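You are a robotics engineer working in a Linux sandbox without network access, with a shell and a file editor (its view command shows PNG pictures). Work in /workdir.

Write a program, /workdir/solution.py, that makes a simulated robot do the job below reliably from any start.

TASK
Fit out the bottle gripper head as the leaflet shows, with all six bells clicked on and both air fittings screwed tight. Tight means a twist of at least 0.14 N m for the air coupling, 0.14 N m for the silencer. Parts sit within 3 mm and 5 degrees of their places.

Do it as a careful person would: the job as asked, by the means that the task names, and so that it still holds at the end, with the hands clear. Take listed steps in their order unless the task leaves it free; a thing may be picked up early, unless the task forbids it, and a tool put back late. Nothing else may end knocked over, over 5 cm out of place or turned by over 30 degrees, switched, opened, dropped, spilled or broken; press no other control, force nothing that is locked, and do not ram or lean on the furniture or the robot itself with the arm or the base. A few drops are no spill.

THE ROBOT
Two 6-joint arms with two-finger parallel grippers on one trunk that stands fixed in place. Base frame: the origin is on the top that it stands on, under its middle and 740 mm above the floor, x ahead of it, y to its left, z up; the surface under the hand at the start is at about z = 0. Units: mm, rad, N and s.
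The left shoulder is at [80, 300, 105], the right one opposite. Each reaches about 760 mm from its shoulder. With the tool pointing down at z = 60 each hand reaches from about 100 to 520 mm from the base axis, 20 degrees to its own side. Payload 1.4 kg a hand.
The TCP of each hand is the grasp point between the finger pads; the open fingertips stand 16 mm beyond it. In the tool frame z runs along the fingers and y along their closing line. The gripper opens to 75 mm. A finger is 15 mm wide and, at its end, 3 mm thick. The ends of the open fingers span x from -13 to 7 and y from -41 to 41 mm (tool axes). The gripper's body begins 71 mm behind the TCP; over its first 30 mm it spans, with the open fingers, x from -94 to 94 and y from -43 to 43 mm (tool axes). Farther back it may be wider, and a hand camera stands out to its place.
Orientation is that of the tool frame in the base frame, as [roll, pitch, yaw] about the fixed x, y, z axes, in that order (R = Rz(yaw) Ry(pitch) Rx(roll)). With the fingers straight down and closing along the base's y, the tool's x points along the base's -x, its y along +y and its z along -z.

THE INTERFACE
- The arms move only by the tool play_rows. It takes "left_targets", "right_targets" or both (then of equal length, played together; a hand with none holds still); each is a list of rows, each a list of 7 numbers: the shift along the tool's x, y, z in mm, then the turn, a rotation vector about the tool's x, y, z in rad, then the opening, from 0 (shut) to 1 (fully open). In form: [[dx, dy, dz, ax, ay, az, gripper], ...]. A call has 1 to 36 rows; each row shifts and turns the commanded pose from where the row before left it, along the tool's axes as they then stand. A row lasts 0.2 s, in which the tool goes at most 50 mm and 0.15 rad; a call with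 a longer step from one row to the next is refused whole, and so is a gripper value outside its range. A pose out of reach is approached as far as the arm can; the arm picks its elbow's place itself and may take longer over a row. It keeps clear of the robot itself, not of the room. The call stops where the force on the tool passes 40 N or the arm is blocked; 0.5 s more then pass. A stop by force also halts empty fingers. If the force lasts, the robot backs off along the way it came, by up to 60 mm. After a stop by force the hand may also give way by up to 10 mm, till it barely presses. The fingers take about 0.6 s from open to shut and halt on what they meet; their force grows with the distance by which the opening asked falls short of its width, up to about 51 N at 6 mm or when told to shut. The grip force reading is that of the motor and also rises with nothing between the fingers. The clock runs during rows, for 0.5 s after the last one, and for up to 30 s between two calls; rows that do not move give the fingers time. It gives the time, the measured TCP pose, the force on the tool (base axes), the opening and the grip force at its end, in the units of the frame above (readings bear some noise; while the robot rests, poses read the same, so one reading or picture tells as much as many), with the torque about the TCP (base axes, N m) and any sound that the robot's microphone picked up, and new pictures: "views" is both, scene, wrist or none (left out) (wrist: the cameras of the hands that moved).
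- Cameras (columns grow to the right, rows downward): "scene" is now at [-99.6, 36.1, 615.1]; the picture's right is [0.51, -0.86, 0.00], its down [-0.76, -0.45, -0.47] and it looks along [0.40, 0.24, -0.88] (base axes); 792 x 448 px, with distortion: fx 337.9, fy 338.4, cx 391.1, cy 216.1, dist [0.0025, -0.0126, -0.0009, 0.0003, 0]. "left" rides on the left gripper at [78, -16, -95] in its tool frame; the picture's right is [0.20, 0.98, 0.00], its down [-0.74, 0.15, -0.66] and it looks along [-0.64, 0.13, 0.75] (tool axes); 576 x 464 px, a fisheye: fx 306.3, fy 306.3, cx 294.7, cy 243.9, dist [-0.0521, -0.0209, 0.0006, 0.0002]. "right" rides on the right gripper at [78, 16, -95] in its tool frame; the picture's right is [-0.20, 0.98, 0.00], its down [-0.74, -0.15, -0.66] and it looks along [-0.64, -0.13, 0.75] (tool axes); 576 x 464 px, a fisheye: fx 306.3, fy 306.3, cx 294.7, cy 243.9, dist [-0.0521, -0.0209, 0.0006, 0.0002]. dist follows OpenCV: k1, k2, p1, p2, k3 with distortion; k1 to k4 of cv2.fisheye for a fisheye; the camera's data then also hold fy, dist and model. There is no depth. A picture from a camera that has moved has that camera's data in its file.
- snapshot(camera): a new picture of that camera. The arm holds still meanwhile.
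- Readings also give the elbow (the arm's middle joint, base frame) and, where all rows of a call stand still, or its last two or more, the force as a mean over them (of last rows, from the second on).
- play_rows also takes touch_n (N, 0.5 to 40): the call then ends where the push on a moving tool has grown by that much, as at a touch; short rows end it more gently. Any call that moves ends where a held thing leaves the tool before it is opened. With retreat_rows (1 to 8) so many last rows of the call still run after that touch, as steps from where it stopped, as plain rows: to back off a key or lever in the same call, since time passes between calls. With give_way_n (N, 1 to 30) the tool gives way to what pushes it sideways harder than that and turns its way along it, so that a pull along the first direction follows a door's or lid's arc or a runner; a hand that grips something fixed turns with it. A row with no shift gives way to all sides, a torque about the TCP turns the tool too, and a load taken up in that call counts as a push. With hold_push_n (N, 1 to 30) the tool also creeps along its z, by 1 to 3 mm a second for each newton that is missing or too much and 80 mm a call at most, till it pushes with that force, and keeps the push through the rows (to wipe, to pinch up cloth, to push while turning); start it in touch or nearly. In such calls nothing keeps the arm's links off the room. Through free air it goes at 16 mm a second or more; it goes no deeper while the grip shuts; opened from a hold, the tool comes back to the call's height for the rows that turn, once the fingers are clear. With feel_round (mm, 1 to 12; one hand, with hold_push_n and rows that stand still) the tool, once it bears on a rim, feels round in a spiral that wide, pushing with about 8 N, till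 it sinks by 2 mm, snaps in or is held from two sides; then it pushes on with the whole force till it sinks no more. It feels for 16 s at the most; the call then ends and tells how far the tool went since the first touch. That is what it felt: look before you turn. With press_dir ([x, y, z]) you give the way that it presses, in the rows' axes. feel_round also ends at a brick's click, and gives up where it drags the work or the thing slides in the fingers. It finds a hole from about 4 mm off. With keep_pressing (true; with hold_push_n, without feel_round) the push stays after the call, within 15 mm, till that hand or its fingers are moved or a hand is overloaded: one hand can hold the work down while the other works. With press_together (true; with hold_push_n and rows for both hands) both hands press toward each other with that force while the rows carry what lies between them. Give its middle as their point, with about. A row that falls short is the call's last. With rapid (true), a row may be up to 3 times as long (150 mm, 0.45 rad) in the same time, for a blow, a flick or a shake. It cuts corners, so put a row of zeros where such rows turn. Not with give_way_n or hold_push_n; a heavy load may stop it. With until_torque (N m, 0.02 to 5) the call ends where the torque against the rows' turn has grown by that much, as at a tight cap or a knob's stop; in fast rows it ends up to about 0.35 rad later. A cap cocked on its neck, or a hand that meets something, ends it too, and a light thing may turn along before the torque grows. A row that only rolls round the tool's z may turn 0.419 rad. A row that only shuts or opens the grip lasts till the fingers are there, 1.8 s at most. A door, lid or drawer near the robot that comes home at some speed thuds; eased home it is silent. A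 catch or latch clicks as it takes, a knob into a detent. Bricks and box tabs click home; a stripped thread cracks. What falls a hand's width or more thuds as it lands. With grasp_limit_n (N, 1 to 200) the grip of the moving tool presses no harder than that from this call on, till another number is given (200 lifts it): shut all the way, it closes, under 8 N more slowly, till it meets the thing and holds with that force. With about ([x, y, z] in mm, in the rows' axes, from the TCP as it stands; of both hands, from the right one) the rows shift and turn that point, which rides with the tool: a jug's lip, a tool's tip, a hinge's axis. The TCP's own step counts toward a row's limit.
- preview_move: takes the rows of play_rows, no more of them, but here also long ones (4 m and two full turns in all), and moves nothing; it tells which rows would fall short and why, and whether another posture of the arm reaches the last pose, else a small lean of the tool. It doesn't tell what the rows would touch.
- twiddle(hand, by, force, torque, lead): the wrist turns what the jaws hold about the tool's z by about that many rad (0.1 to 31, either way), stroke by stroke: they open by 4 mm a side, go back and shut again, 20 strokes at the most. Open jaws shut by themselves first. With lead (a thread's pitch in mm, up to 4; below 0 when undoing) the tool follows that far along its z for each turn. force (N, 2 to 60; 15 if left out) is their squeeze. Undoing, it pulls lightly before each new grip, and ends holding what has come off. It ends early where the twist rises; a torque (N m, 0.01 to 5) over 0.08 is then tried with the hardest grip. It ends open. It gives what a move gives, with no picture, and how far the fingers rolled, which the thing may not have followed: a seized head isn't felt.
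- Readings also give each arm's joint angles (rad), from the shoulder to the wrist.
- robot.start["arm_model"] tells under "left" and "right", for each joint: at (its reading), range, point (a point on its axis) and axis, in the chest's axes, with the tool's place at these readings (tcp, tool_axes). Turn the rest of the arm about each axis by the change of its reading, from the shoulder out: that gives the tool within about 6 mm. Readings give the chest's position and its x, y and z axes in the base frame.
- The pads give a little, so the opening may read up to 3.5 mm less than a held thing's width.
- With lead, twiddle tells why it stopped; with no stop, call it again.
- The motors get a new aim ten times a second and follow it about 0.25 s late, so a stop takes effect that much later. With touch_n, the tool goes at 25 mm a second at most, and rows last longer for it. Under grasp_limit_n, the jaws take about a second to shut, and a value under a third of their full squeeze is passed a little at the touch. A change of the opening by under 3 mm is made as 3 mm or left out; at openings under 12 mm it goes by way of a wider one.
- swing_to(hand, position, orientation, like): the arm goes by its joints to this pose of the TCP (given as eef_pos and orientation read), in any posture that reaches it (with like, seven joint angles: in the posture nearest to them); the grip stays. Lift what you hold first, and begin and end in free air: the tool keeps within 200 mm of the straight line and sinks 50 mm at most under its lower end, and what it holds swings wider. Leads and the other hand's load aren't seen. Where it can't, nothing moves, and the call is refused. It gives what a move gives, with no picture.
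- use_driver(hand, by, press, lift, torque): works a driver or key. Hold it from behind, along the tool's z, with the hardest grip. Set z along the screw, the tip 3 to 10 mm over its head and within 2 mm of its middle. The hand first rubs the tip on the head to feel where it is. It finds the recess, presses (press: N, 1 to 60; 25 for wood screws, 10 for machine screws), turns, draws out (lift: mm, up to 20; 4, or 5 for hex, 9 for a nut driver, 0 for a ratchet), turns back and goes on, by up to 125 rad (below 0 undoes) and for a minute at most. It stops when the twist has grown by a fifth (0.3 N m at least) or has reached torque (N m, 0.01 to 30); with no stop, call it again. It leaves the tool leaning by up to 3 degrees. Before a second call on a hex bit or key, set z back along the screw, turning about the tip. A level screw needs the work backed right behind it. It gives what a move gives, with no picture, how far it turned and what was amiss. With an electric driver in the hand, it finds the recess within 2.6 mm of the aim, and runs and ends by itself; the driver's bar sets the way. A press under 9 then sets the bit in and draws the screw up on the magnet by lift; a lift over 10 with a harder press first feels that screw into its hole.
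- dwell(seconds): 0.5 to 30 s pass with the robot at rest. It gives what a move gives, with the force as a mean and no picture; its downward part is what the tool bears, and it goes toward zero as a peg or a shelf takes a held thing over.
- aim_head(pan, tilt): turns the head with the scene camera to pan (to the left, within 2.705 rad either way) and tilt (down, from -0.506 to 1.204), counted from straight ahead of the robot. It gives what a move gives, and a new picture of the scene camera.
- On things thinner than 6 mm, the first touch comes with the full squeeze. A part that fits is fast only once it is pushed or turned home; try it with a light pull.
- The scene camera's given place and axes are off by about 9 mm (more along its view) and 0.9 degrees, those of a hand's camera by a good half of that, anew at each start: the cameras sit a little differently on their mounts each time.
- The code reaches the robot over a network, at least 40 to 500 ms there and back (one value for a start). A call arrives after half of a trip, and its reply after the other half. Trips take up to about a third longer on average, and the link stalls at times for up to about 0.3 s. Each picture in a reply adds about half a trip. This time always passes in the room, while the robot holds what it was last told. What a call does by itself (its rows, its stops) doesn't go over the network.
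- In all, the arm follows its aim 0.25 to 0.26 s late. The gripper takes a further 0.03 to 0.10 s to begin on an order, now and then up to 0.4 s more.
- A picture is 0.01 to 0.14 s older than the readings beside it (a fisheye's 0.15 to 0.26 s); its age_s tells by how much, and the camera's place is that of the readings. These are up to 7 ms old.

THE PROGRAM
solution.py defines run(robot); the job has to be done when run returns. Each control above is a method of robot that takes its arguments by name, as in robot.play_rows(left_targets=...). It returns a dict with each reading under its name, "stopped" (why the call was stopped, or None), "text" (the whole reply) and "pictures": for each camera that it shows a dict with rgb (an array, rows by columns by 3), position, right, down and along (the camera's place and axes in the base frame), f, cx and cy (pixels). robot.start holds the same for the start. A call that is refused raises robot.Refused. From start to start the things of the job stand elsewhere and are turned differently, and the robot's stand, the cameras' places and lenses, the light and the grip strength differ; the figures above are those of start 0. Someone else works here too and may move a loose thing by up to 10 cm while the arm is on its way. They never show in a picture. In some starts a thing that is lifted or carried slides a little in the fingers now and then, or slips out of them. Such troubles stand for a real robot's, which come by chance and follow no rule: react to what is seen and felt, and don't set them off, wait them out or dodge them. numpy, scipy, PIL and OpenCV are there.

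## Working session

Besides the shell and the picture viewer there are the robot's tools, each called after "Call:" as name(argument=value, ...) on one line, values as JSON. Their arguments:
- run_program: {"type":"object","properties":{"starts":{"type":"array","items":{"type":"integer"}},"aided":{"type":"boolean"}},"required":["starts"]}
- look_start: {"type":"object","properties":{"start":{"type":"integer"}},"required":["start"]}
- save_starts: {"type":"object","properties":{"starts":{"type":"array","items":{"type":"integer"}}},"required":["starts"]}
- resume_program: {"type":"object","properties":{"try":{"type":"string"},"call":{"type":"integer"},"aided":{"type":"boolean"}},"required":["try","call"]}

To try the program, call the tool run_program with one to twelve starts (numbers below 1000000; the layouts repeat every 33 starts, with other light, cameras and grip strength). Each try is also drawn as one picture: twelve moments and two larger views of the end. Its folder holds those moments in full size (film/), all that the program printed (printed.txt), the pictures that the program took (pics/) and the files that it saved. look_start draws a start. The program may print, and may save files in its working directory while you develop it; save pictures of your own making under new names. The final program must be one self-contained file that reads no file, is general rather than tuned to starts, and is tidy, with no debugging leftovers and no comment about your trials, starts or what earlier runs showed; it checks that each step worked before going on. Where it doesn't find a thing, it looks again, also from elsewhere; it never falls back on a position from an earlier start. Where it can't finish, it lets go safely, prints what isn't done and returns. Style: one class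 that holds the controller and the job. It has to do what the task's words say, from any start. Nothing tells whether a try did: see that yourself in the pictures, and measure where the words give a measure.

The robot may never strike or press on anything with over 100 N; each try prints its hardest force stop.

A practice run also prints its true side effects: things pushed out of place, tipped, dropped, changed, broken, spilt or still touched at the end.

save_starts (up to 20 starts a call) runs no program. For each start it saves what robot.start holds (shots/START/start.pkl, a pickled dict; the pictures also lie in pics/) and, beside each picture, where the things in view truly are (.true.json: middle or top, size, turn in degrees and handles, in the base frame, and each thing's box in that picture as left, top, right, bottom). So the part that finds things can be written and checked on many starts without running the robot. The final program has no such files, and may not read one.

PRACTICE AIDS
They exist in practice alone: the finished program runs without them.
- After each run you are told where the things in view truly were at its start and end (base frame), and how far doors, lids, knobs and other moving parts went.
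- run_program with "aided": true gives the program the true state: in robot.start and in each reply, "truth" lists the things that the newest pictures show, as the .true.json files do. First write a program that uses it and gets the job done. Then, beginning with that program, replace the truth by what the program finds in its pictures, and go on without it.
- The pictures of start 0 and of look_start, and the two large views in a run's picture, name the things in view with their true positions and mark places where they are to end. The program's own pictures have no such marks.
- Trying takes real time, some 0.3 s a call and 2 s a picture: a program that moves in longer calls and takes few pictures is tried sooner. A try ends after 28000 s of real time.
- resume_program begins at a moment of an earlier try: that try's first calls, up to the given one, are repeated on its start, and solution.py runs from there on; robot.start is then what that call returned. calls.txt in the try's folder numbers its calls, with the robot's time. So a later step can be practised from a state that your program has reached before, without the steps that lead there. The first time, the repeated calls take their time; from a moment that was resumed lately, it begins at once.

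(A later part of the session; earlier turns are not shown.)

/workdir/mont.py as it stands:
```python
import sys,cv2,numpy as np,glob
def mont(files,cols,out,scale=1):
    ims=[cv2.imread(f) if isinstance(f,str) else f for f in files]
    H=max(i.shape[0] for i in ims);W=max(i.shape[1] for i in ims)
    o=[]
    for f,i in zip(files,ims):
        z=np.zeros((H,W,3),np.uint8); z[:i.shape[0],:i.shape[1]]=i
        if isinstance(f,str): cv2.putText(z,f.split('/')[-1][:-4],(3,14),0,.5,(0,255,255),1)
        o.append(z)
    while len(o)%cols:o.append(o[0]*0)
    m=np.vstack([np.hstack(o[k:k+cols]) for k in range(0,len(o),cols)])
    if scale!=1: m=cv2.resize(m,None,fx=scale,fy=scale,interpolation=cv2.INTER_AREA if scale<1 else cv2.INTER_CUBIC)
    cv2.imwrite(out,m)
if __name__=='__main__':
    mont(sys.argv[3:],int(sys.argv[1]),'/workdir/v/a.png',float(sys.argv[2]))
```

View /workdir/v/a.png

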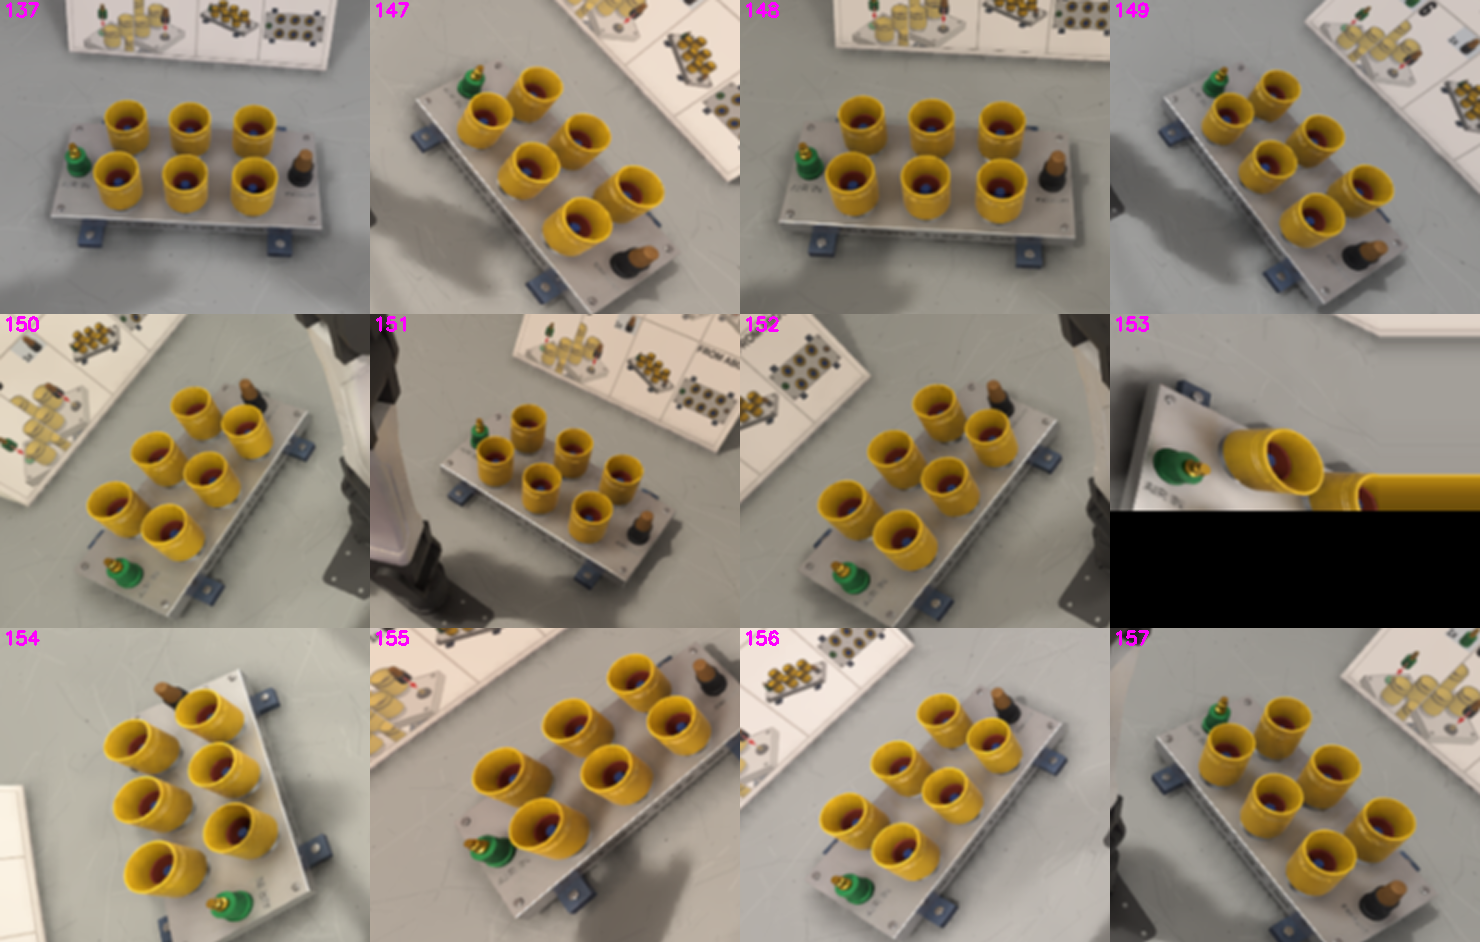

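```bash
cd /workdir && cat solution.py | sed -n 1,520p
```

```text
"""Fits out the bottle gripper head: six pins, six sleeves, six bells, the air coupling, the silencer.

The arms' readings are some degrees off, so each arm is first calibrated against the head's plate with
its own camera. Parts are then found by colour, measured by fitting their outlines, and steered home
by eye. Lengths are in mm, angles in rad; a pose is a 4 x 4 matrix.
"""
from itertools import product
from types import SimpleNamespace as Record

import cv2
import numpy as np
from scipy.spatial.transform import Rotation

# ---------------------------------------------------------------- the robot

SIDE = {"left": 1, "right": -1}
JOINT_LOW = np.array([-2.583, -1.536, 0.035, -1.536, 0.035, -2.059])
JOINT_HIGH = np.array([3.019, 2.059, 3.054, 1.536, 3.107, 2.059])
FULL_OPENING = 75.0
# A finger from its tip up: tool z, tool x of its swept back edge, thickness.
FINGER = np.array([(15.5, -5.2, 2.7), (5, -14, 4.6), (-4, -22, 6.3), (-13, -30, 8), (-30, -45, 15),
                   (-45, -65, 22), (-55, -88, 25), (-70, -90, 25)])
# Its outline as the hand's camera sees it, from the back edge round the tip: x, y beyond the pad, z.
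FINGERTIP = np.array([(-22.17, 0.31, -3.96), (-5.21, 0.1, 14.74), (5.22, 0.25, 15.07), (6.01, 2.74, 15.08),
                      (5.88, 7.79, -12.29), (5.82, 21.51, -45.01)])
FINGER_FRONT = 6.0
PAD = 8.0  # tool z of the point between the pads that a part is gripped at
LOOKING, CRUISING = 80.0, 160.0  # heights of the tool for a close look at the table, and on its way
LEEWAY = 0.08  # kept between the joints and their limits
YAWS = np.arange(24) * np.pi / 12
LEANS = np.array([-0.62, -0.2, 0.0, 0.17, 0.35, 0.52, 0.68, 0.82])  # of the tool, from straight down
PARKED = np.array([-2.0, 0.0, 1.2, 1.4, 1.57, 0.0])
TUCKED, DRAWN_IN = (-0.3, 1.6, 1.4, 1.57), (-0.6, 1.9, 1.45, 1.57)  # the middle four joints on the way round things
# An arm's errors: joint zeros, base shift and tilt, camera shift and tilt, sag of four joints per N m.
ARM_MEAN = np.r_[np.zeros(18), np.radians([0.03, 0.15, 0.2, 0.5])]
ARM_SPREAD = np.r_[np.radians([1.2, 1.2, 1.2, 2.5, 2.5, 2.5]), [12.0, 12.0, 4.0], np.radians([1.0, 1.2, 1.0]),
                   [3.5] * 3, np.radians([0.4] * 3), np.radians([0.06, 0.12, 0.3, 0.4])]

# The feet of the mast and of an arm as posts (x, y, radius, bore, top), and the mast as balls (x, y, z, radius).
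MAST_FOOT = np.array([(0, 0, 54, 0, 15), (0, 0, 48, 0, 70), (0, 0, 30, 0, 130)])
ARM_FOOT = np.array([(0, 0, 50, 0, 160)] + [(0, y, 40, 0, 9) for y in (-68, -36, 36, 68)])
FOOT_BOX = 36, 100, 56  # half sizes and top of the box round an arm's foot that the robot keeps its fingers out of
MAST = np.linspace((0, 0, 110, 20), (-160, 0, 560, 20), 18)

# ---------------------------------------------------------------- the kit

# The plate is bolted to a bench that stands before a wall; the bench's corners in the plate's frame.
BENCH = np.array([(-375, -650), (475, 650)])
PLATE_HALF = (74.2, 169.3)
PLATE_TOP = 33.7
RIM_TOP = 57.9
PORT_TOP = 38.6
STUD_TOP = 50.1
SOCKETS = [np.array([x, y, 0.0]) for x in (41.26, -41.26) for y in (82.52, 0.0, -82.52)]
FEET = [(x, y, 20, 0, 18) for x in (86, -86) for y in (117, -117)]
# Radius, bore and top of the posts that a socket makes: empty, with its pin, its sleeve, its bell.
STACKS = ([(23, 20, RIM_TOP)], [(23, 20, RIM_TOP), (7, 0, 70)],
          [(23, 0, RIM_TOP), (19, 0, 73)], [(27, 23, 96), (27, 0, 84)])
PORTS = {"coupling": np.array([0.0, 146.0, 0.0]), "silencer": np.array([0.0, -146.0, 0.0])}

# An edge is sought in brightness (either way round) or where a colour, or darkness, ends.
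BRIGHTNESS, BLUE, RED, YELLOW, GREEN, DARK = range(6)


def solid(colour, tubes=(), rings=(), walls=(), inner=()):
    """A turned body: tubes (r, bore, z0, z1) hide things; rings (r, z) and walls (r0, z0, r1, z1) give
    its outline, and inner rings (r, z) show as brightness edges."""
    return Record(colour=colour, tubes=tubes, rings=rings, walls=walls, inner=inner)


SOCKET = solid(BRIGHTNESS, [(22.5, 20.1, PLATE_TOP, RIM_TOP)], walls=[(22.9, 36, 22.9, 55)],
               inner=[(22.5, RIM_TOP), (20.1, RIM_TOP), (22.9, PLATE_TOP)])
AIR_HOLE = solid(DARK, rings=[(2.75, 34.0)])
STUD = solid(YELLOW, [(4.9, 0, PORT_TOP, STUD_TOP)], [(4.9, STUD_TOP)], [(4.9, 41, 4.9, 48)])
PORT = {kind: solid(colour, [(15.8, 0, 34.0, PORT_TOP)], [(15.8, 34.0), (16.1, PORT_TOP)])
        for kind, colour in (("coupling", GREEN), ("silencer", DARK))}
# Seen from above, the rim of a pin's flange is too dark to show as blue.
PIN, PIN_FROM_ABOVE = ([solid(BLUE, [(18.85, 0, low, 4.2), (6.37, 0, 4.2, 33.5), (5, 0, 33.5, 35.6)],
                              [(18.85, low), (18.85, 4.2), (6.37, 33.5), (5, 35.6)], [(6.37, 7, 6.37, 32)])]
                       for low in (0.5, 3.6))
SHAPE = {
    "pin": PIN,
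    "sleeve": [solid(RED, [(18.83, 15, 1.5, 4), (18, 15, 4, 30), (18.83, 15.9, 30, 32.6), (18, 15.9, 32.6, 33.9)],
                     [(18.83, 1.5), (18.83, 32.6)], [(18, 6, 18, 28)], [(15.9, 33.9)])],
    "bell": [solid(YELLOW, [(26.5, 24.15, 0.3, 49.25)], [(26.6, 0.3), (26.7, 49.25)],
                   [(26.55, 2, 26.55, 47)], [(24.15, 49.8)])],
    "coupling": [solid(GREEN, [(13.35, 0, 0.3, 22)], [(13.35, 0.3), (13.35, 22)], [(13.35, 2, 13.35, 20)]),
                 solid(YELLOW, [(6.9, 0, 22, 27.6), (4.8, 0, 27.6, 34.5), (5.6, 0, 34.5, 37.2), (4.3, 0, 37.2, 43.3)],
                       [(6.7, 22), (6.8, 27.6), (5.45, 34.5), (5.55, 37.2), (4.3, 43.3)],
                       [(6.8, 23, 6.8, 26.7), (4.45, 29, 4.45, 33), (5.5, 35, 5.5, 36.7), (4.05, 38.5, 4.05, 42.3)],
                       [(4.42, 43.4)])],
    "silencer": [solid(DARK, [(13.35, 0, 0.3, 22)], [(13.35, 0.3), (13.35, 22)], [(13.35, 2, 13.35, 20)]),
                 solid(RED, [(10.9, 0, 22, 23), (9.4, 0, 23, 33), (7.9, 0, 33, 45)], [(11, 22.1), (7.9, 45)],
                       [(10.8, 23, 8, 43.8)], [(7.95, 45.1)])],
}
# Held over its green port, a coupling's body stands out by its darkness rather than by its colour.
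SHAPE_IN_HAND = {**SHAPE, "coupling": [SHAPE["silencer"][0], SHAPE["coupling"][1]]}


def grasp(height, width, aside=0.0, shut=0.0, squash=1.0, endwise=False):
    """A grip at some height of a part's axis, or so far aside of it, that shuts across the axis or along it: the
    width there, the opening that holds it, and the share of its width that a soft part then has."""
    return Record(height=height, width=width, aside=aside, shut=shut, squash=squash, endwise=endwise)


# For each kind of part: radius, height; height and radius of its coloured mark; its grips when standing and when
# lying; the height of its seat, and how far over that it is let go or rests, and comes clear; how far askew it may
# go in; its tilt and height when it lies. A soft sleeve stays round only when it is taken by its wall.
PART = {
    "pin": Record(radius=19, height=36, mark=(10, 13), upright=grasp(28, 12.8), across=grasp(26, 12.8),
                  seat=34.0, rest=0.0, depth=25, askew=0.12, lying=(1.97, 19.0)),
    "sleeve": Record(radius=19, height=34, mark=(17, 20), upright=grasp(32, 5.0, aside=15.8),
                     across=grasp(17, 37.5, shut=22, squash=0.6),
                     seat=39.0, rest=5.0, depth=32, askew=0.04, lying=(1.571, 19.0)),
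    "bell": Record(radius=27, height=50, mark=(25, 29), upright=grasp(36, 53.0), across=grasp(25, 53.0),
                   seat=46.2, rest=3.0, depth=27, askew=0.03, lying=(1.571, 27.0)),
    "coupling": Record(radius=14, height=44, mark=(11, 14), upright=grasp(16, 26.5), across=grasp(13, 26.5),
                       seat=39.8, rest=4.3, depth=10.8, askew=0.02, lying=(1.571, 13.6)),
    "silencer": Record(radius=14, height=48, mark=(34, 11), upright=grasp(16, 26.5), across=grasp(13, 26.5),
                       seat=39.8, rest=4.3, depth=10.8, askew=0.02, lying=(1.571, 13.6)),
}
# Further grips, for a part in a far or cramped spot.
ODD_GRASPS = {
    "pin": [grasp(2.1, 37.7), grasp(2.1, 4.2, aside=16, endwise=True)],
    "sleeve": [PART["sleeve"].upright, grasp(2, 5.0, aside=15.8)],
    "bell": [grasp(40, 53.0), grasp(10, 53.0), grasp(24.8, 49.5, aside=22, endwise=True)],
    "coupling": [grasp(22, 44, endwise=True), grasp(38, 11)],
    "silencer": [grasp(24, 48, endwise=True), grasp(39, 17)],
}
BELL_GROOVES = 39.5, 4.0  # the height of two grooves near a bell's funnel, and their spacing
NUDGES = (-1.4, 0), (-0.6, 1.4), (-0.6, -1.4), (1.2, 0), (-2.7, 0)  # along the tool's x and y, to find a stud
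TIGHT = 0.25  # N m beyond the free-running twist, well over the 0.14 that is asked
PATIENCE = 36  # steps without a part mounted, after which the job is given up
LAYERS = ("pin", "sleeve", "bell")
# The leaflet stands behind the plate: half width, length, lean, and its usual place in the plate's frame.
LEAFLET_HALF, LEAFLET_LENGTH, LEAFLET_LEAN, LEAFLET_PLACE = 212.0, 301.0, 0.54, (243.0, 0.0, 0.0)

# ---------------------------------------------------------------- poses and kinematics


def pose(position=(0, 0, 0), turn=(0, 0, 0)):
    """Pose(s) from positions and rotation vectors."""
    position, turn = np.broadcast_arrays(np.asarray(position, float), np.asarray(turn, float))
    T = np.zeros(position.shape[:-1] + (4, 4))
    T[..., :3, :3] = Rotation.from_rotvec(np.array(turn)).as_matrix()
    T[..., :3, 3], T[..., 3, 3] = position, 1
    return T


def hinge(axis, angle, position=(0, 0, 0)):
    """Pose(s) turned about the x, y or z axis (0, 1, 2)."""
    i, j = (axis + 1) % 3, (axis + 2) % 3
    T = np.zeros(np.shape(angle) + (4, 4))
    T[..., i, i] = T[..., j, j] = np.cos(angle)
    T[..., j, i], T[..., i, j] = np.sin(angle), -np.sin(angle)
    T[..., axis, axis], T[..., 3, 3], T[..., :3, 3] = 1, 1, position
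    return T


def inverse(T):
    return np.linalg.inv(T)


def twist(T):
    """Shift and rotation vector of pose(s)."""
    return np.concatenate([T[..., :3, 3], Rotation.from_matrix(T[..., :3, :3]).as_rotvec()], -1)


def untwist(x):
    return pose(x[..., :3], x[..., 3:])


def carry(T, points):
    return np.asarray(points) @ np.swapaxes(T[..., :3, :3], -1, -2) + (T[:3, 3] if T.ndim == 2 else T[:, None, :3, 3])


def unit(v):
    return v / (np.linalg.norm(v, axis=-1, keepdims=True) + 1e-12)


def spread(shift, degrees):
    """Covariance of a twist."""
    return np.diag(np.r_[np.broadcast_to(shift, 3), np.radians(np.broadcast_to(degrees, 3))] ** 2)


def seen_from(T, covariance):
    """The covariance of a twist in the frame T, in the frame that T is given in."""
    R = T[:3, :3]
    A = np.block([[R, np.cross(T[:3, 3], R.T).T], [np.zeros((3, 3)), R]])
    return A @ covariance @ A.T


def above(T, height):
    return pose((0, 0, height)) @ T


def righted(T):
    """The pose with its z axis tipped upright the shortest way."""
    axis = unit(np.cross(T[:3, 2], (0, 0, 1)))
    return pose(T[:3, 3], axis * np.arccos(np.clip(T[2, 2], -1, 1))) @ pose(-T[:3, 3]) @ T


def shoulder(hand):
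    return np.array([60.0, 300.0 * SIDE[hand], 105.0])


def links(hand, q):
    """Frames of shoulder, elbow, wrist pitch, wrist centre and tool for joint angles (..., 6)."""
    s = SIDE[hand]
    upper = hinge(2, -s * q[..., 0], shoulder(hand)) @ hinge(1, q[..., 1], (20, 0, 0))
    fore = upper @ hinge(1, q[..., 2], (0, 0, 264))
    pitch = fore @ hinge(1, q[..., 3], (-60, 0, 245))
    wrist = pitch @ hinge(0, s * (np.pi / 2 - q[..., 4]), (0, 0, 74))
    return upper, fore, pitch, wrist, wrist @ hinge(2, -s * q[..., 5]) @ hinge(2, 0, (44, 0, 166.3))


def joints(hand, T):
    """Joint angles for tool pose(s); NaN beyond the arm's length."""
    s = SIDE[hand]
    w = (T @ [-44, 0, -166.3, 1])[..., :3] - shoulder(hand)
    yaw = np.arctan2(w[..., 1], w[..., 0])
    A = hinge(2, -yaw) @ T
    swing = -np.arcsin(np.clip(A[..., 1, 2], -1, 1))
    pitch = np.arctan2(A[..., 0, 2], A[..., 2, 2]) % (2 * np.pi)
    C = hinge(0, -swing) @ hinge(1, -pitch) @ A
    r = np.hypot(w[..., 0], w[..., 1]) - 20 - 74 * np.sin(pitch)
    z = w[..., 2] - 74 * np.cos(pitch)
    fore = np.hypot(245, 60)
    cosine = (r * r + z * z - 264 ** 2 - fore ** 2) / (2 * 264 * fore)
    bend = np.arccos(np.where(abs(cosine) < 1, cosine, np.nan))
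    lift = np.arctan2(r, z) - np.arctan2(fore * np.sin(bend), 264 + fore * np.cos(bend))
    elbow = bend + np.arctan2(60, 245)
    return np.stack([-s * yaw, lift, elbow, pitch - lift - elbow, np.pi / 2 - s * swing,
                     -s * np.arctan2(C[..., 1, 0], C[..., 0, 0])], -1)


def slack(q):
    """How far the arm is from being stretched out; 150 mm count as a radian."""
    return np.nan_to_num((515 - 516 * np.cos(np.maximum(q[..., 2] - 0.24, 0) / 2)) / 150, nan=-1.0)


def elbow_room(q):
    """How far the arm is from folding its camera onto its upper arm, counted likewise."""
    upper, *_, tool = links("left", q)
    camera = (tool @ [80, -16, -130, 1] - upper[..., 3])[..., :3]
    return (np.linalg.norm(np.cross(camera, upper[..., :3, 2]), axis=-1) - 66) / 150


def leeway(q):
    """How far joint angles stay from their limits."""
    return np.fmin(np.minimum(np.minimum(q - JOINT_LOW, JOINT_HIGH - q).min(-1), elbow_room(q)), slack(q))


def sagging(hand, q, errors):
    """True less read joint angles: zero errors and the sag under the arm's own weight."""
    upper, fore, pitch, wrist, tool = links(hand, q)
    at = [T[..., :3, 3] for T in (upper, fore, pitch, wrist)]
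    axes = [upper[..., :3, 1]] * 3 + [-SIDE[hand] * wrist[..., :3, 0]]
    centres = [(at[0] + at[1]) / 2, (at[1] + at[2]) / 2, 0.3 * at[2] + 0.7 * at[3], at[3] + 54 * tool[..., :3, 2]]
    weights = [12.7, 9.8, 4.4, 9.8]
    offset = np.zeros(np.shape(q)) + errors[:6]
    for j in range(4):
        lever = sum(w * (c - at[j]) for w, c in zip(weights[j:], centres[j:])) / 1000
        offset[..., j + 1] += errors[18 + j] * (lever[..., 0] * axes[j][..., 1] - lever[..., 1] * axes[j][..., 0])
    return offset


def footing(hand, errors):
    """How the arm's base truly stands."""
    return pose(shoulder(hand) + errors[6:9], errors[9:12]) @ pose(-shoulder(hand))


def true_tool(hand, q, errors):
    return footing(hand, errors) @ links(hand, q + sagging(hand, q, errors))[-1]


def camera_mount(hand, errors):
    s = SIDE[hand]
    down, along = unit(np.array([-0.7385, 0.1528 * s, -0.6567])), unit(np.array([-0.643, 0.1333 * s, 0.7542]))
    right = unit(np.cross(down, along))
    T = pose(np.array([78, -16 * s, -95]) + errors[12:15], errors[15:18])
    T[:3, :3] = T[:3, :3] @ np.column_stack([right, np.cross(along, right), along])
    return T


# ---------------------------------------------------------------- pictures


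def develop(picture):
    """A picture with its lens, white-balanced and split into the channels that edges are sought in."""
    rgb = picture["rgb"].astype(np.float32)
    view = Record(focal=np.array([picture["f"], picture.get("fy", picture["f"])]), fields={},
                  centre=np.array([picture["cx"], picture["cy"]]), dist=np.array(picture["dist"], float),
                  fisheye=picture["model"] == "fisheye", pose=pose(picture["position"]))
    u, _, vt = np.linalg.svd(np.column_stack([picture["right"], picture["down"], picture["along"]]))
    view.pose[:3, :3] = u @ vt
    rows, columns = np.indices(rgb.shape[:2])
    view.lit = np.zeros(rgb.shape[:2], bool)
    view.lit[3:-3, 3:-3] = True
    if view.fisheye:
        view.lit &= np.hypot(columns - view.centre[0], rows - view.centre[1]) < 0.98 * view.focal[0]
    sample = rgb[view.lit][::7]
    sample = sample[(sample.min(1) > 50) & (sample.max(1) < 245)]
    view.rgb = rgb / np.median(sample / sample.mean(1, keepdims=True), 0) * (150 / np.median(sample))
    r, g, b = cv2.split(cv2.GaussianBlur(view.rgb, (0, 0), 0.6))
    grey = (r + g + b) / 3
    view.channels = [grey, b - (r + g) / 2, r - (g + b) / 2, (r + g) / 2 - b, g - (r + b) / 2, -grey]
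    view.free = view.lit.copy()
    return view


def project(view, P):
    """Pixels of points in the camera's frame."""
    k = view.dist
    if view.fisheye:
        r = np.hypot(P[..., 0], P[..., 1]) + 1e-9
        t = np.minimum(np.arctan2(r, P[..., 2]), 1.35)
        scale = t * (1 + t ** 2 * (k[0] + t ** 2 * (k[1] + t ** 2 * (k[2] + t ** 2 * k[3])))) / r
        return P[..., :2] * scale[..., None] * view.focal + view.centre
    z = np.maximum(P[..., 2], 1e-3)
    x, y = np.clip(P[..., 0] / z, -1.7, 1.7), np.clip(P[..., 1] / z, -1.2, 1.2)
    r2 = x * x + y * y
    d = 1 + r2 * (k[0] + r2 * (k[1] + r2 * k[4]))
    return np.stack([x * d + 2 * k[2] * x * y + k[3] * (r2 + 2 * x * x),
                     y * d + k[2] * (r2 + 2 * y * y) + 2 * k[3] * x * y], -1) * view.focal + view.centre


def pixels(view, points):
    """Pixels of points in the base frame."""
    return project(view, carry(inverse(view.pose), points))


def ground(view, uv, z):
    """The points at height z that pixels show; NaN for those above the horizon."""
    K = np.array([[view.focal[0], 0, view.centre[0]], [0, view.focal[1], view.centre[1]], [0, 0, 1]])
    undistort = cv2.fisheye.undistortPoints if view.fisheye else cv2.undistortPoints
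    flat = undistort(np.array(uv, float).reshape(-1, 1, 2), K, view.dist).reshape(-1, 2)
    rays = np.column_stack([flat, np.ones(len(flat))]) @ view.pose[:3, :3].T
    eye = view.pose[:3, 3]
    return eye + rays * ((z - eye[2]) / np.where(rays[:, 2] < -0.05, rays[:, 2], np.nan))[:, None]


def lookup(mask, uv):
    """A mask's values at pixels; False outside the picture."""
    i = np.rint(np.nan_to_num(uv, nan=-1)).astype(int)
    inside = (i >= 0).all(-1) & (i < mask.shape[::-1]).all(-1)
    return inside & mask[i[..., 1] * inside, i[..., 0] * inside]


def cover(mask, uv, border=0):
    """Clears the convex hull of some pixels in a mask."""
    hull = cv2.convexHull(np.rint(uv).astype(np.int32))
    cv2.fillConvexPoly(mask.view(np.uint8), hull, 0)
    if border:
        cv2.polylines(mask.view(np.uint8), [hull], True, 0, 2 * border)


def colour_masks(view):
    hue, saturation, value = cv2.split(cv2.cvtColor(cv2.GaussianBlur(view.rgb, (0, 0), 0.7) / 255, cv2.COLOR_RGB2HSV))
    vivid = view.free & (value * saturation > 0.07)
    return {"pin": vivid & (hue > 205) & (hue < 240) & (saturation > 0.5),
            "sleeve": vivid & ((hue < 17) | (hue > 350)) & (saturation > 0.55),
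            "bell": vivid & (hue > 35) & (hue < 60) & (saturation > 0.6),
            "coupling": vivid & (hue > 110) & (hue < 170) & (saturation > 0.4),
            "silencer": vivid & (hue > 18) & (hue < 35) & (saturation > 0.4)}


def blobs(mask, least):
    """Centre and area of a mask's patches."""
    count, _, stats, centres = cv2.connectedComponentsWithStats(mask.astype(np.uint8))
    return [(centres[i], stats[i, 4]) for i in range(1, count) if stats[i, 4] >= least]


# ---------------------------------------------------------------- fitting outlines


def crossed(points, eye, tubes, beyond=False):
    """Which tubes (x, y, r, bore, z0, z1) lie on each point's line of sight, in front or also beyond."""
    (px, py, pz), (dx, dy, dz) = points.T[..., None], (eye - points).T[..., None]
    dz = np.where(abs(dz) < 1e-6, 1e-6, dz)
    ta, tb = (tubes[:, 4] + 0.15 - pz) / dz, (tubes[:, 5] - 0.15 - pz) / dz
    t0, t1 = np.maximum(np.minimum(ta, tb), -3 if beyond else 0), np.minimum(np.maximum(ta, tb), 1)
    ox, oy = px - tubes[:, 0], py - tubes[:, 1]
    nearest = np.clip(-(ox * dx + oy * dy) / (dx * dx + dy * dy + 1e-9), t0, np.maximum(t0, t1))
    least, first, last = (np.hypot(ox + t * dx, oy + t * dy) for t in (nearest, t0, t1))
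    return (t1 > t0) & (least < tubes[:, 2] - 0.15) & (beyond | (np.maximum(first, last) > tubes[:, 3] + 0.15))


def line_edges(a, b, outward, colour, step):
    """Edge points along a line, as rows of: point, tangent, outward direction, colour."""
    a, b = np.array(a, float), np.array(b, float)
    count = int(np.linalg.norm(b - a) / step) + 1
    t = (np.arange(count)[:, None] + 0.5) / count
    return np.column_stack([a + t * (b - a), np.tile([*unit(b - a), *outward, colour], (count, 1))])


def outline(bodies, eye, step=3.0, lines=(), screens=()):
    """The edge points of upright (solid, place) pairs that show from eye; screens only hide things."""
    rows = [line_edges(a, b, (0, 0, 1), BRIGHTNESS, 2 * step) for a, b in lines]
    for body, place in bodies:
        for colour, rings in ((body.colour, body.rings), (BRIGHTNESS, body.inner)):
            for r, z in rings:
                a = np.linspace(0, 2 * np.pi, max(10, int(2 * np.pi * r / step)), endpoint=False)
                out = np.column_stack([np.cos(a), np.sin(a), 0 * a])
                ring = place + r * out + [0, 0, z]
                rows.append(np.column_stack([ring, np.cross([0, 0, 1], out), out, 0 * a + colour]))
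        e = eye - place
        for r0, z0, r1, z1 in body.walls:
            cosine = (r0 + (r1 - r0) / (z1 - z0) * (e[2] - z0)) / (np.hypot(e[0], e[1]) + 1e-9)
            for sign in (1, -1) if abs(cosine) < 0.9 else ():
                a = np.arctan2(e[1], e[0]) + sign * np.arccos(cosine)
                out = np.array([np.cos(a), np.sin(a), 0])
                foot, top = place + r0 * out + [0, 0, z0], place + r1 * out + [0, 0, z1]
                rows.append(line_edges(foot, top, out, body.colour, step))
    tubes = np.array([(p[0], p[1], r, bore, z0 + p[2], z1 + p[2], body.colour)
                      for body, p in [*bodies, *screens] for r, bore, z0, z1 in body.tubes])
    edges = np.vstack(rows)
    edges = edges[~crossed(edges[:, :3], eye, tubes).any(1)]
    same = (tubes[:, 6] == edges[:, 9:]) & (edges[:, 9:] != BRIGHTNESS)
    return edges[~(crossed(edges[:, :3], eye, tubes, True) & same).any(1)]


def part_model(kind, squash=1.0, screens=(), shapes=SHAPE):
    """A part's edge points as a function of the eye's place; a soft one may be squashed along its y."""
    scale = np.array([1, squash, 1])

    def model(eye):
        shape = PIN_FROM_ABOVE if kind == "pin" and unit(eye)[2] > 0.3 else shapes[kind]
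        edges = outline([(body, np.zeros(3)) for body in shape], eye / scale, 2.0, screens=screens)
        return edges * [*scale, *scale, 1, 1, 1, 1]

    return model


def finger_model(width):
    """The outline of the fingertips, in the tool's frame."""
    rows = []
    for s in (1, -1):
        back, heel, tip, corner, knee, root = (FINGERTIP + [0, width / 2, 0]) * [1, s, 1]
        rows += [line_edges(a, b, outward, DARK, step) for a, b, outward, step in (
            (back, heel, (0, -s, 0.3), 1.6), (heel, tip, (0, -s, 0.3), 1.3), (tip, corner, (0, 0, 1), 0.45),
            (corner, knee, (0, s, 0), 1.4), (knee, root, (0, s, 0), 3.0))]
    return lambda eye: np.vstack(rows)


def imaged(view, model, T):
    """A model's edge points at pose T in the camera: pixels, normals, colours, pixels per twist."""
    edges = model(inverse(T)[:3, 3])
    P = carry(T, edges[:, :3])
    uv = project(view, P)
    shown = lookup(view.free, uv) & (P[:, 2] > 10)
    edges, P, uv = edges[shown], P[shown], uv[shown]
    D = np.stack([project(view, P + 0.01 * axis) - uv for axis in T[:3, :3].T], -1) / 0.01
    tangent = np.einsum("nij,nj->ni", D, edges[:, 3:6])
    normal = unit(tangent[:, ::-1] * [1, -1])
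    normal[np.einsum("ni,nij,nj->n", normal, D, edges[:, 6:9]) < 0] *= -1
    return uv, normal, edges[:, 9].astype(int), np.concatenate([D, np.cross(edges[:, None, :3], D)], -1)


def nearest_edges(view, uv, normal, colour, reach):
    """Distance along each normal to the likeliest edge within reach, and that edge's strength."""
    steps = np.arange(-reach - 1, reach + 1.01, 0.5)
    grid = (uv[:, None] + normal[:, None] * steps[:, None]).astype(np.float32)
    profile = np.zeros(grid.shape[:2], np.float32)
    for c in np.unique(colour):
        profile[colour == c] = cv2.remap(view.channels[c], grid[colour == c], None, cv2.INTER_CUBIC,
                                         borderMode=cv2.BORDER_REPLICATE)
    fall = profile[:, :-2] - profile[:, 2:]
    fall[colour == BRIGHTNESS] = abs(fall[colour == BRIGHTNESS])
    a, b, c, steps = fall[:, :-2], fall[:, 1:-1], fall[:, 2:], steps[2:-2]
    merit = ((b >= a) & (b > c) & (b > 2.5)) * np.sqrt(abs(b)) * np.exp(-0.7 * (steps / reach) ** 2)
    best = np.arange(len(uv)), merit.argmax(1)
    a, b, c = a[best], b[best], c[best]
    found = merit[best] > 0
    return (steps[best[1]] + 0.25 * (a - c) / np.minimum(a - 2 * b + c, -1e-6)) * found, b * found


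def refine(view, model, guess, covariance, T):
    """Pulls a model's pose T in the camera onto the edges nearby, held back by the guess's covariance."""
    stiffness = inverse(covariance)
    for reach in 4, 2.5, 1.5, 1.5:
        uv, normal, colour, J = imaged(view, model, T)
        if len(uv) < 12:
            return None
        gap, strength = nearest_edges(view, uv, normal, colour, reach)
        J = np.einsum("ni,nij->nj", normal, J)
        back, x = twist(inverse(T) @ guess), np.zeros(6)
        for share in (1, 0.6, 0.4, 0.3):
            weight = np.minimum(strength / 12, 1) / (1 + ((gap - J @ x) / max(0.5, reach * share)) ** 2) ** 2
            information = J.T @ (J * weight[:, None])
            x = np.linalg.solve(information + stiffness, J.T @ (weight * gap) + stiffness @ back)
        T = T @ untwist(x)
    hits = (strength > 4) & (abs(gap - J @ x) < 0.8)
    off = twist(inverse(guess) @ T)
    return Record(pose=T, information=information, pull=stiffness @ off, surprise=np.sqrt(off @ stiffness @ off),
                  score=hits.mean(), count=len(uv))


def edge_field(view, colour, blur):
    """Blurred edge directions of a channel as complex numbers; doubled in angle for brightness."""
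    if (colour, blur) not in view.fields:
        gx, gy = (cv2.Sobel(view.channels[colour], -1, *order) / -8 for order in ((1, 0), (0, 1)))
        size = np.hypot(gx, gy) + 1e-6
        field = ((gx + 1j * gy) / size) ** (2 if colour == BRIGHTNESS else 1) * size ** 2 / (size ** 2 + 25) * view.lit
        view.fields[colour, blur] = (cv2.GaussianBlur(field.real, (0, 0), blur)
                                     + 1j * cv2.GaussianBlur(field.imag, (0, 0), blur)) * np.hypot(1, blur / 1.5)
    return view.fields[colour, blur]


def agreement(view, uv, normal, colour, blur):
    """How well sets of edge points (sets, points, 2) lie on edges that run their way."""
    rows, columns = view.lit.shape
    index = np.clip(uv[..., 1] + 0.5, 0, rows - 1).astype(int) * columns
    index += np.clip(uv[..., 0] + 0.5, 0, columns - 1).astype(int)
    total = np.zeros(len(uv))
    for c in np.unique(colour):
        own = colour == c
        turn = (normal[own] @ [1, -1j]) ** (2 if c == BRIGHTNESS else 1)
        total += (edge_field(view, c, blur).ravel()[index[:, own]] @ turn.astype(np.complex64)).real
    return total / len(colour)
```

```bash
cd /workdir && cat ends.py; ls runs/034_start153 | head -20; ls runs/034_start153/film | head -30
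```

```text
import sys,glob,cv2,numpy as np
from mont import mont
ims=[]
for d in sorted(glob.glob(f'runs/{sys.argv[1]}_*'),key=lambda d:int(d.split('start')[1])):
    im=cv2.imread(sorted(glob.glob(d+'/film/*.png'))[-1]); hsv=cv2.cvtColor(im,cv2.COLOR_BGR2HSV)
    m=((hsv[...,0]>16)&(hsv[...,0]<30)&(hsv[...,1]>170)&(hsv[...,2]>70)).astype(np.float32)
    b=cv2.GaussianBlur(m,(0,0),22); y,x=np.unravel_index(b.argmax(),b.shape)
    c=cv2.resize(cv2.getRectSubPix(im,(200,170),(float(x),float(y))),None,fx=1.85,fy=1.85,interpolation=cv2.INTER_CUBIC)
    cv2.putText(c,d.split('start')[1],(3,16),0,.6,(255,0,255),2); ims.append(c)
mont(ims,4,'/workdir/v/a.png')
calls.txt
film
film.png
fit0005.jpg
fit0006.jpg
fit0008.jpg
fit0010.jpg
fit0012.jpg
fit0014.jpg
fit0016.jpg
fit0018.jpg
fit0021.jpg
fit0028.jpg
fit0038.jpg
fit0042.jpg
fit0044.jpg
fit0046.jpg
fit0048.jpg
fit0050.jpg
fit0052.jpg
00_0s.png
01_34s.png
02_76s.png
03_138s.png
04_196s.png
05_277s.png
06_384s.png
07_535s.png
08_696s.png
09_858s.png
10_1004s.png
11_1142s.png
```

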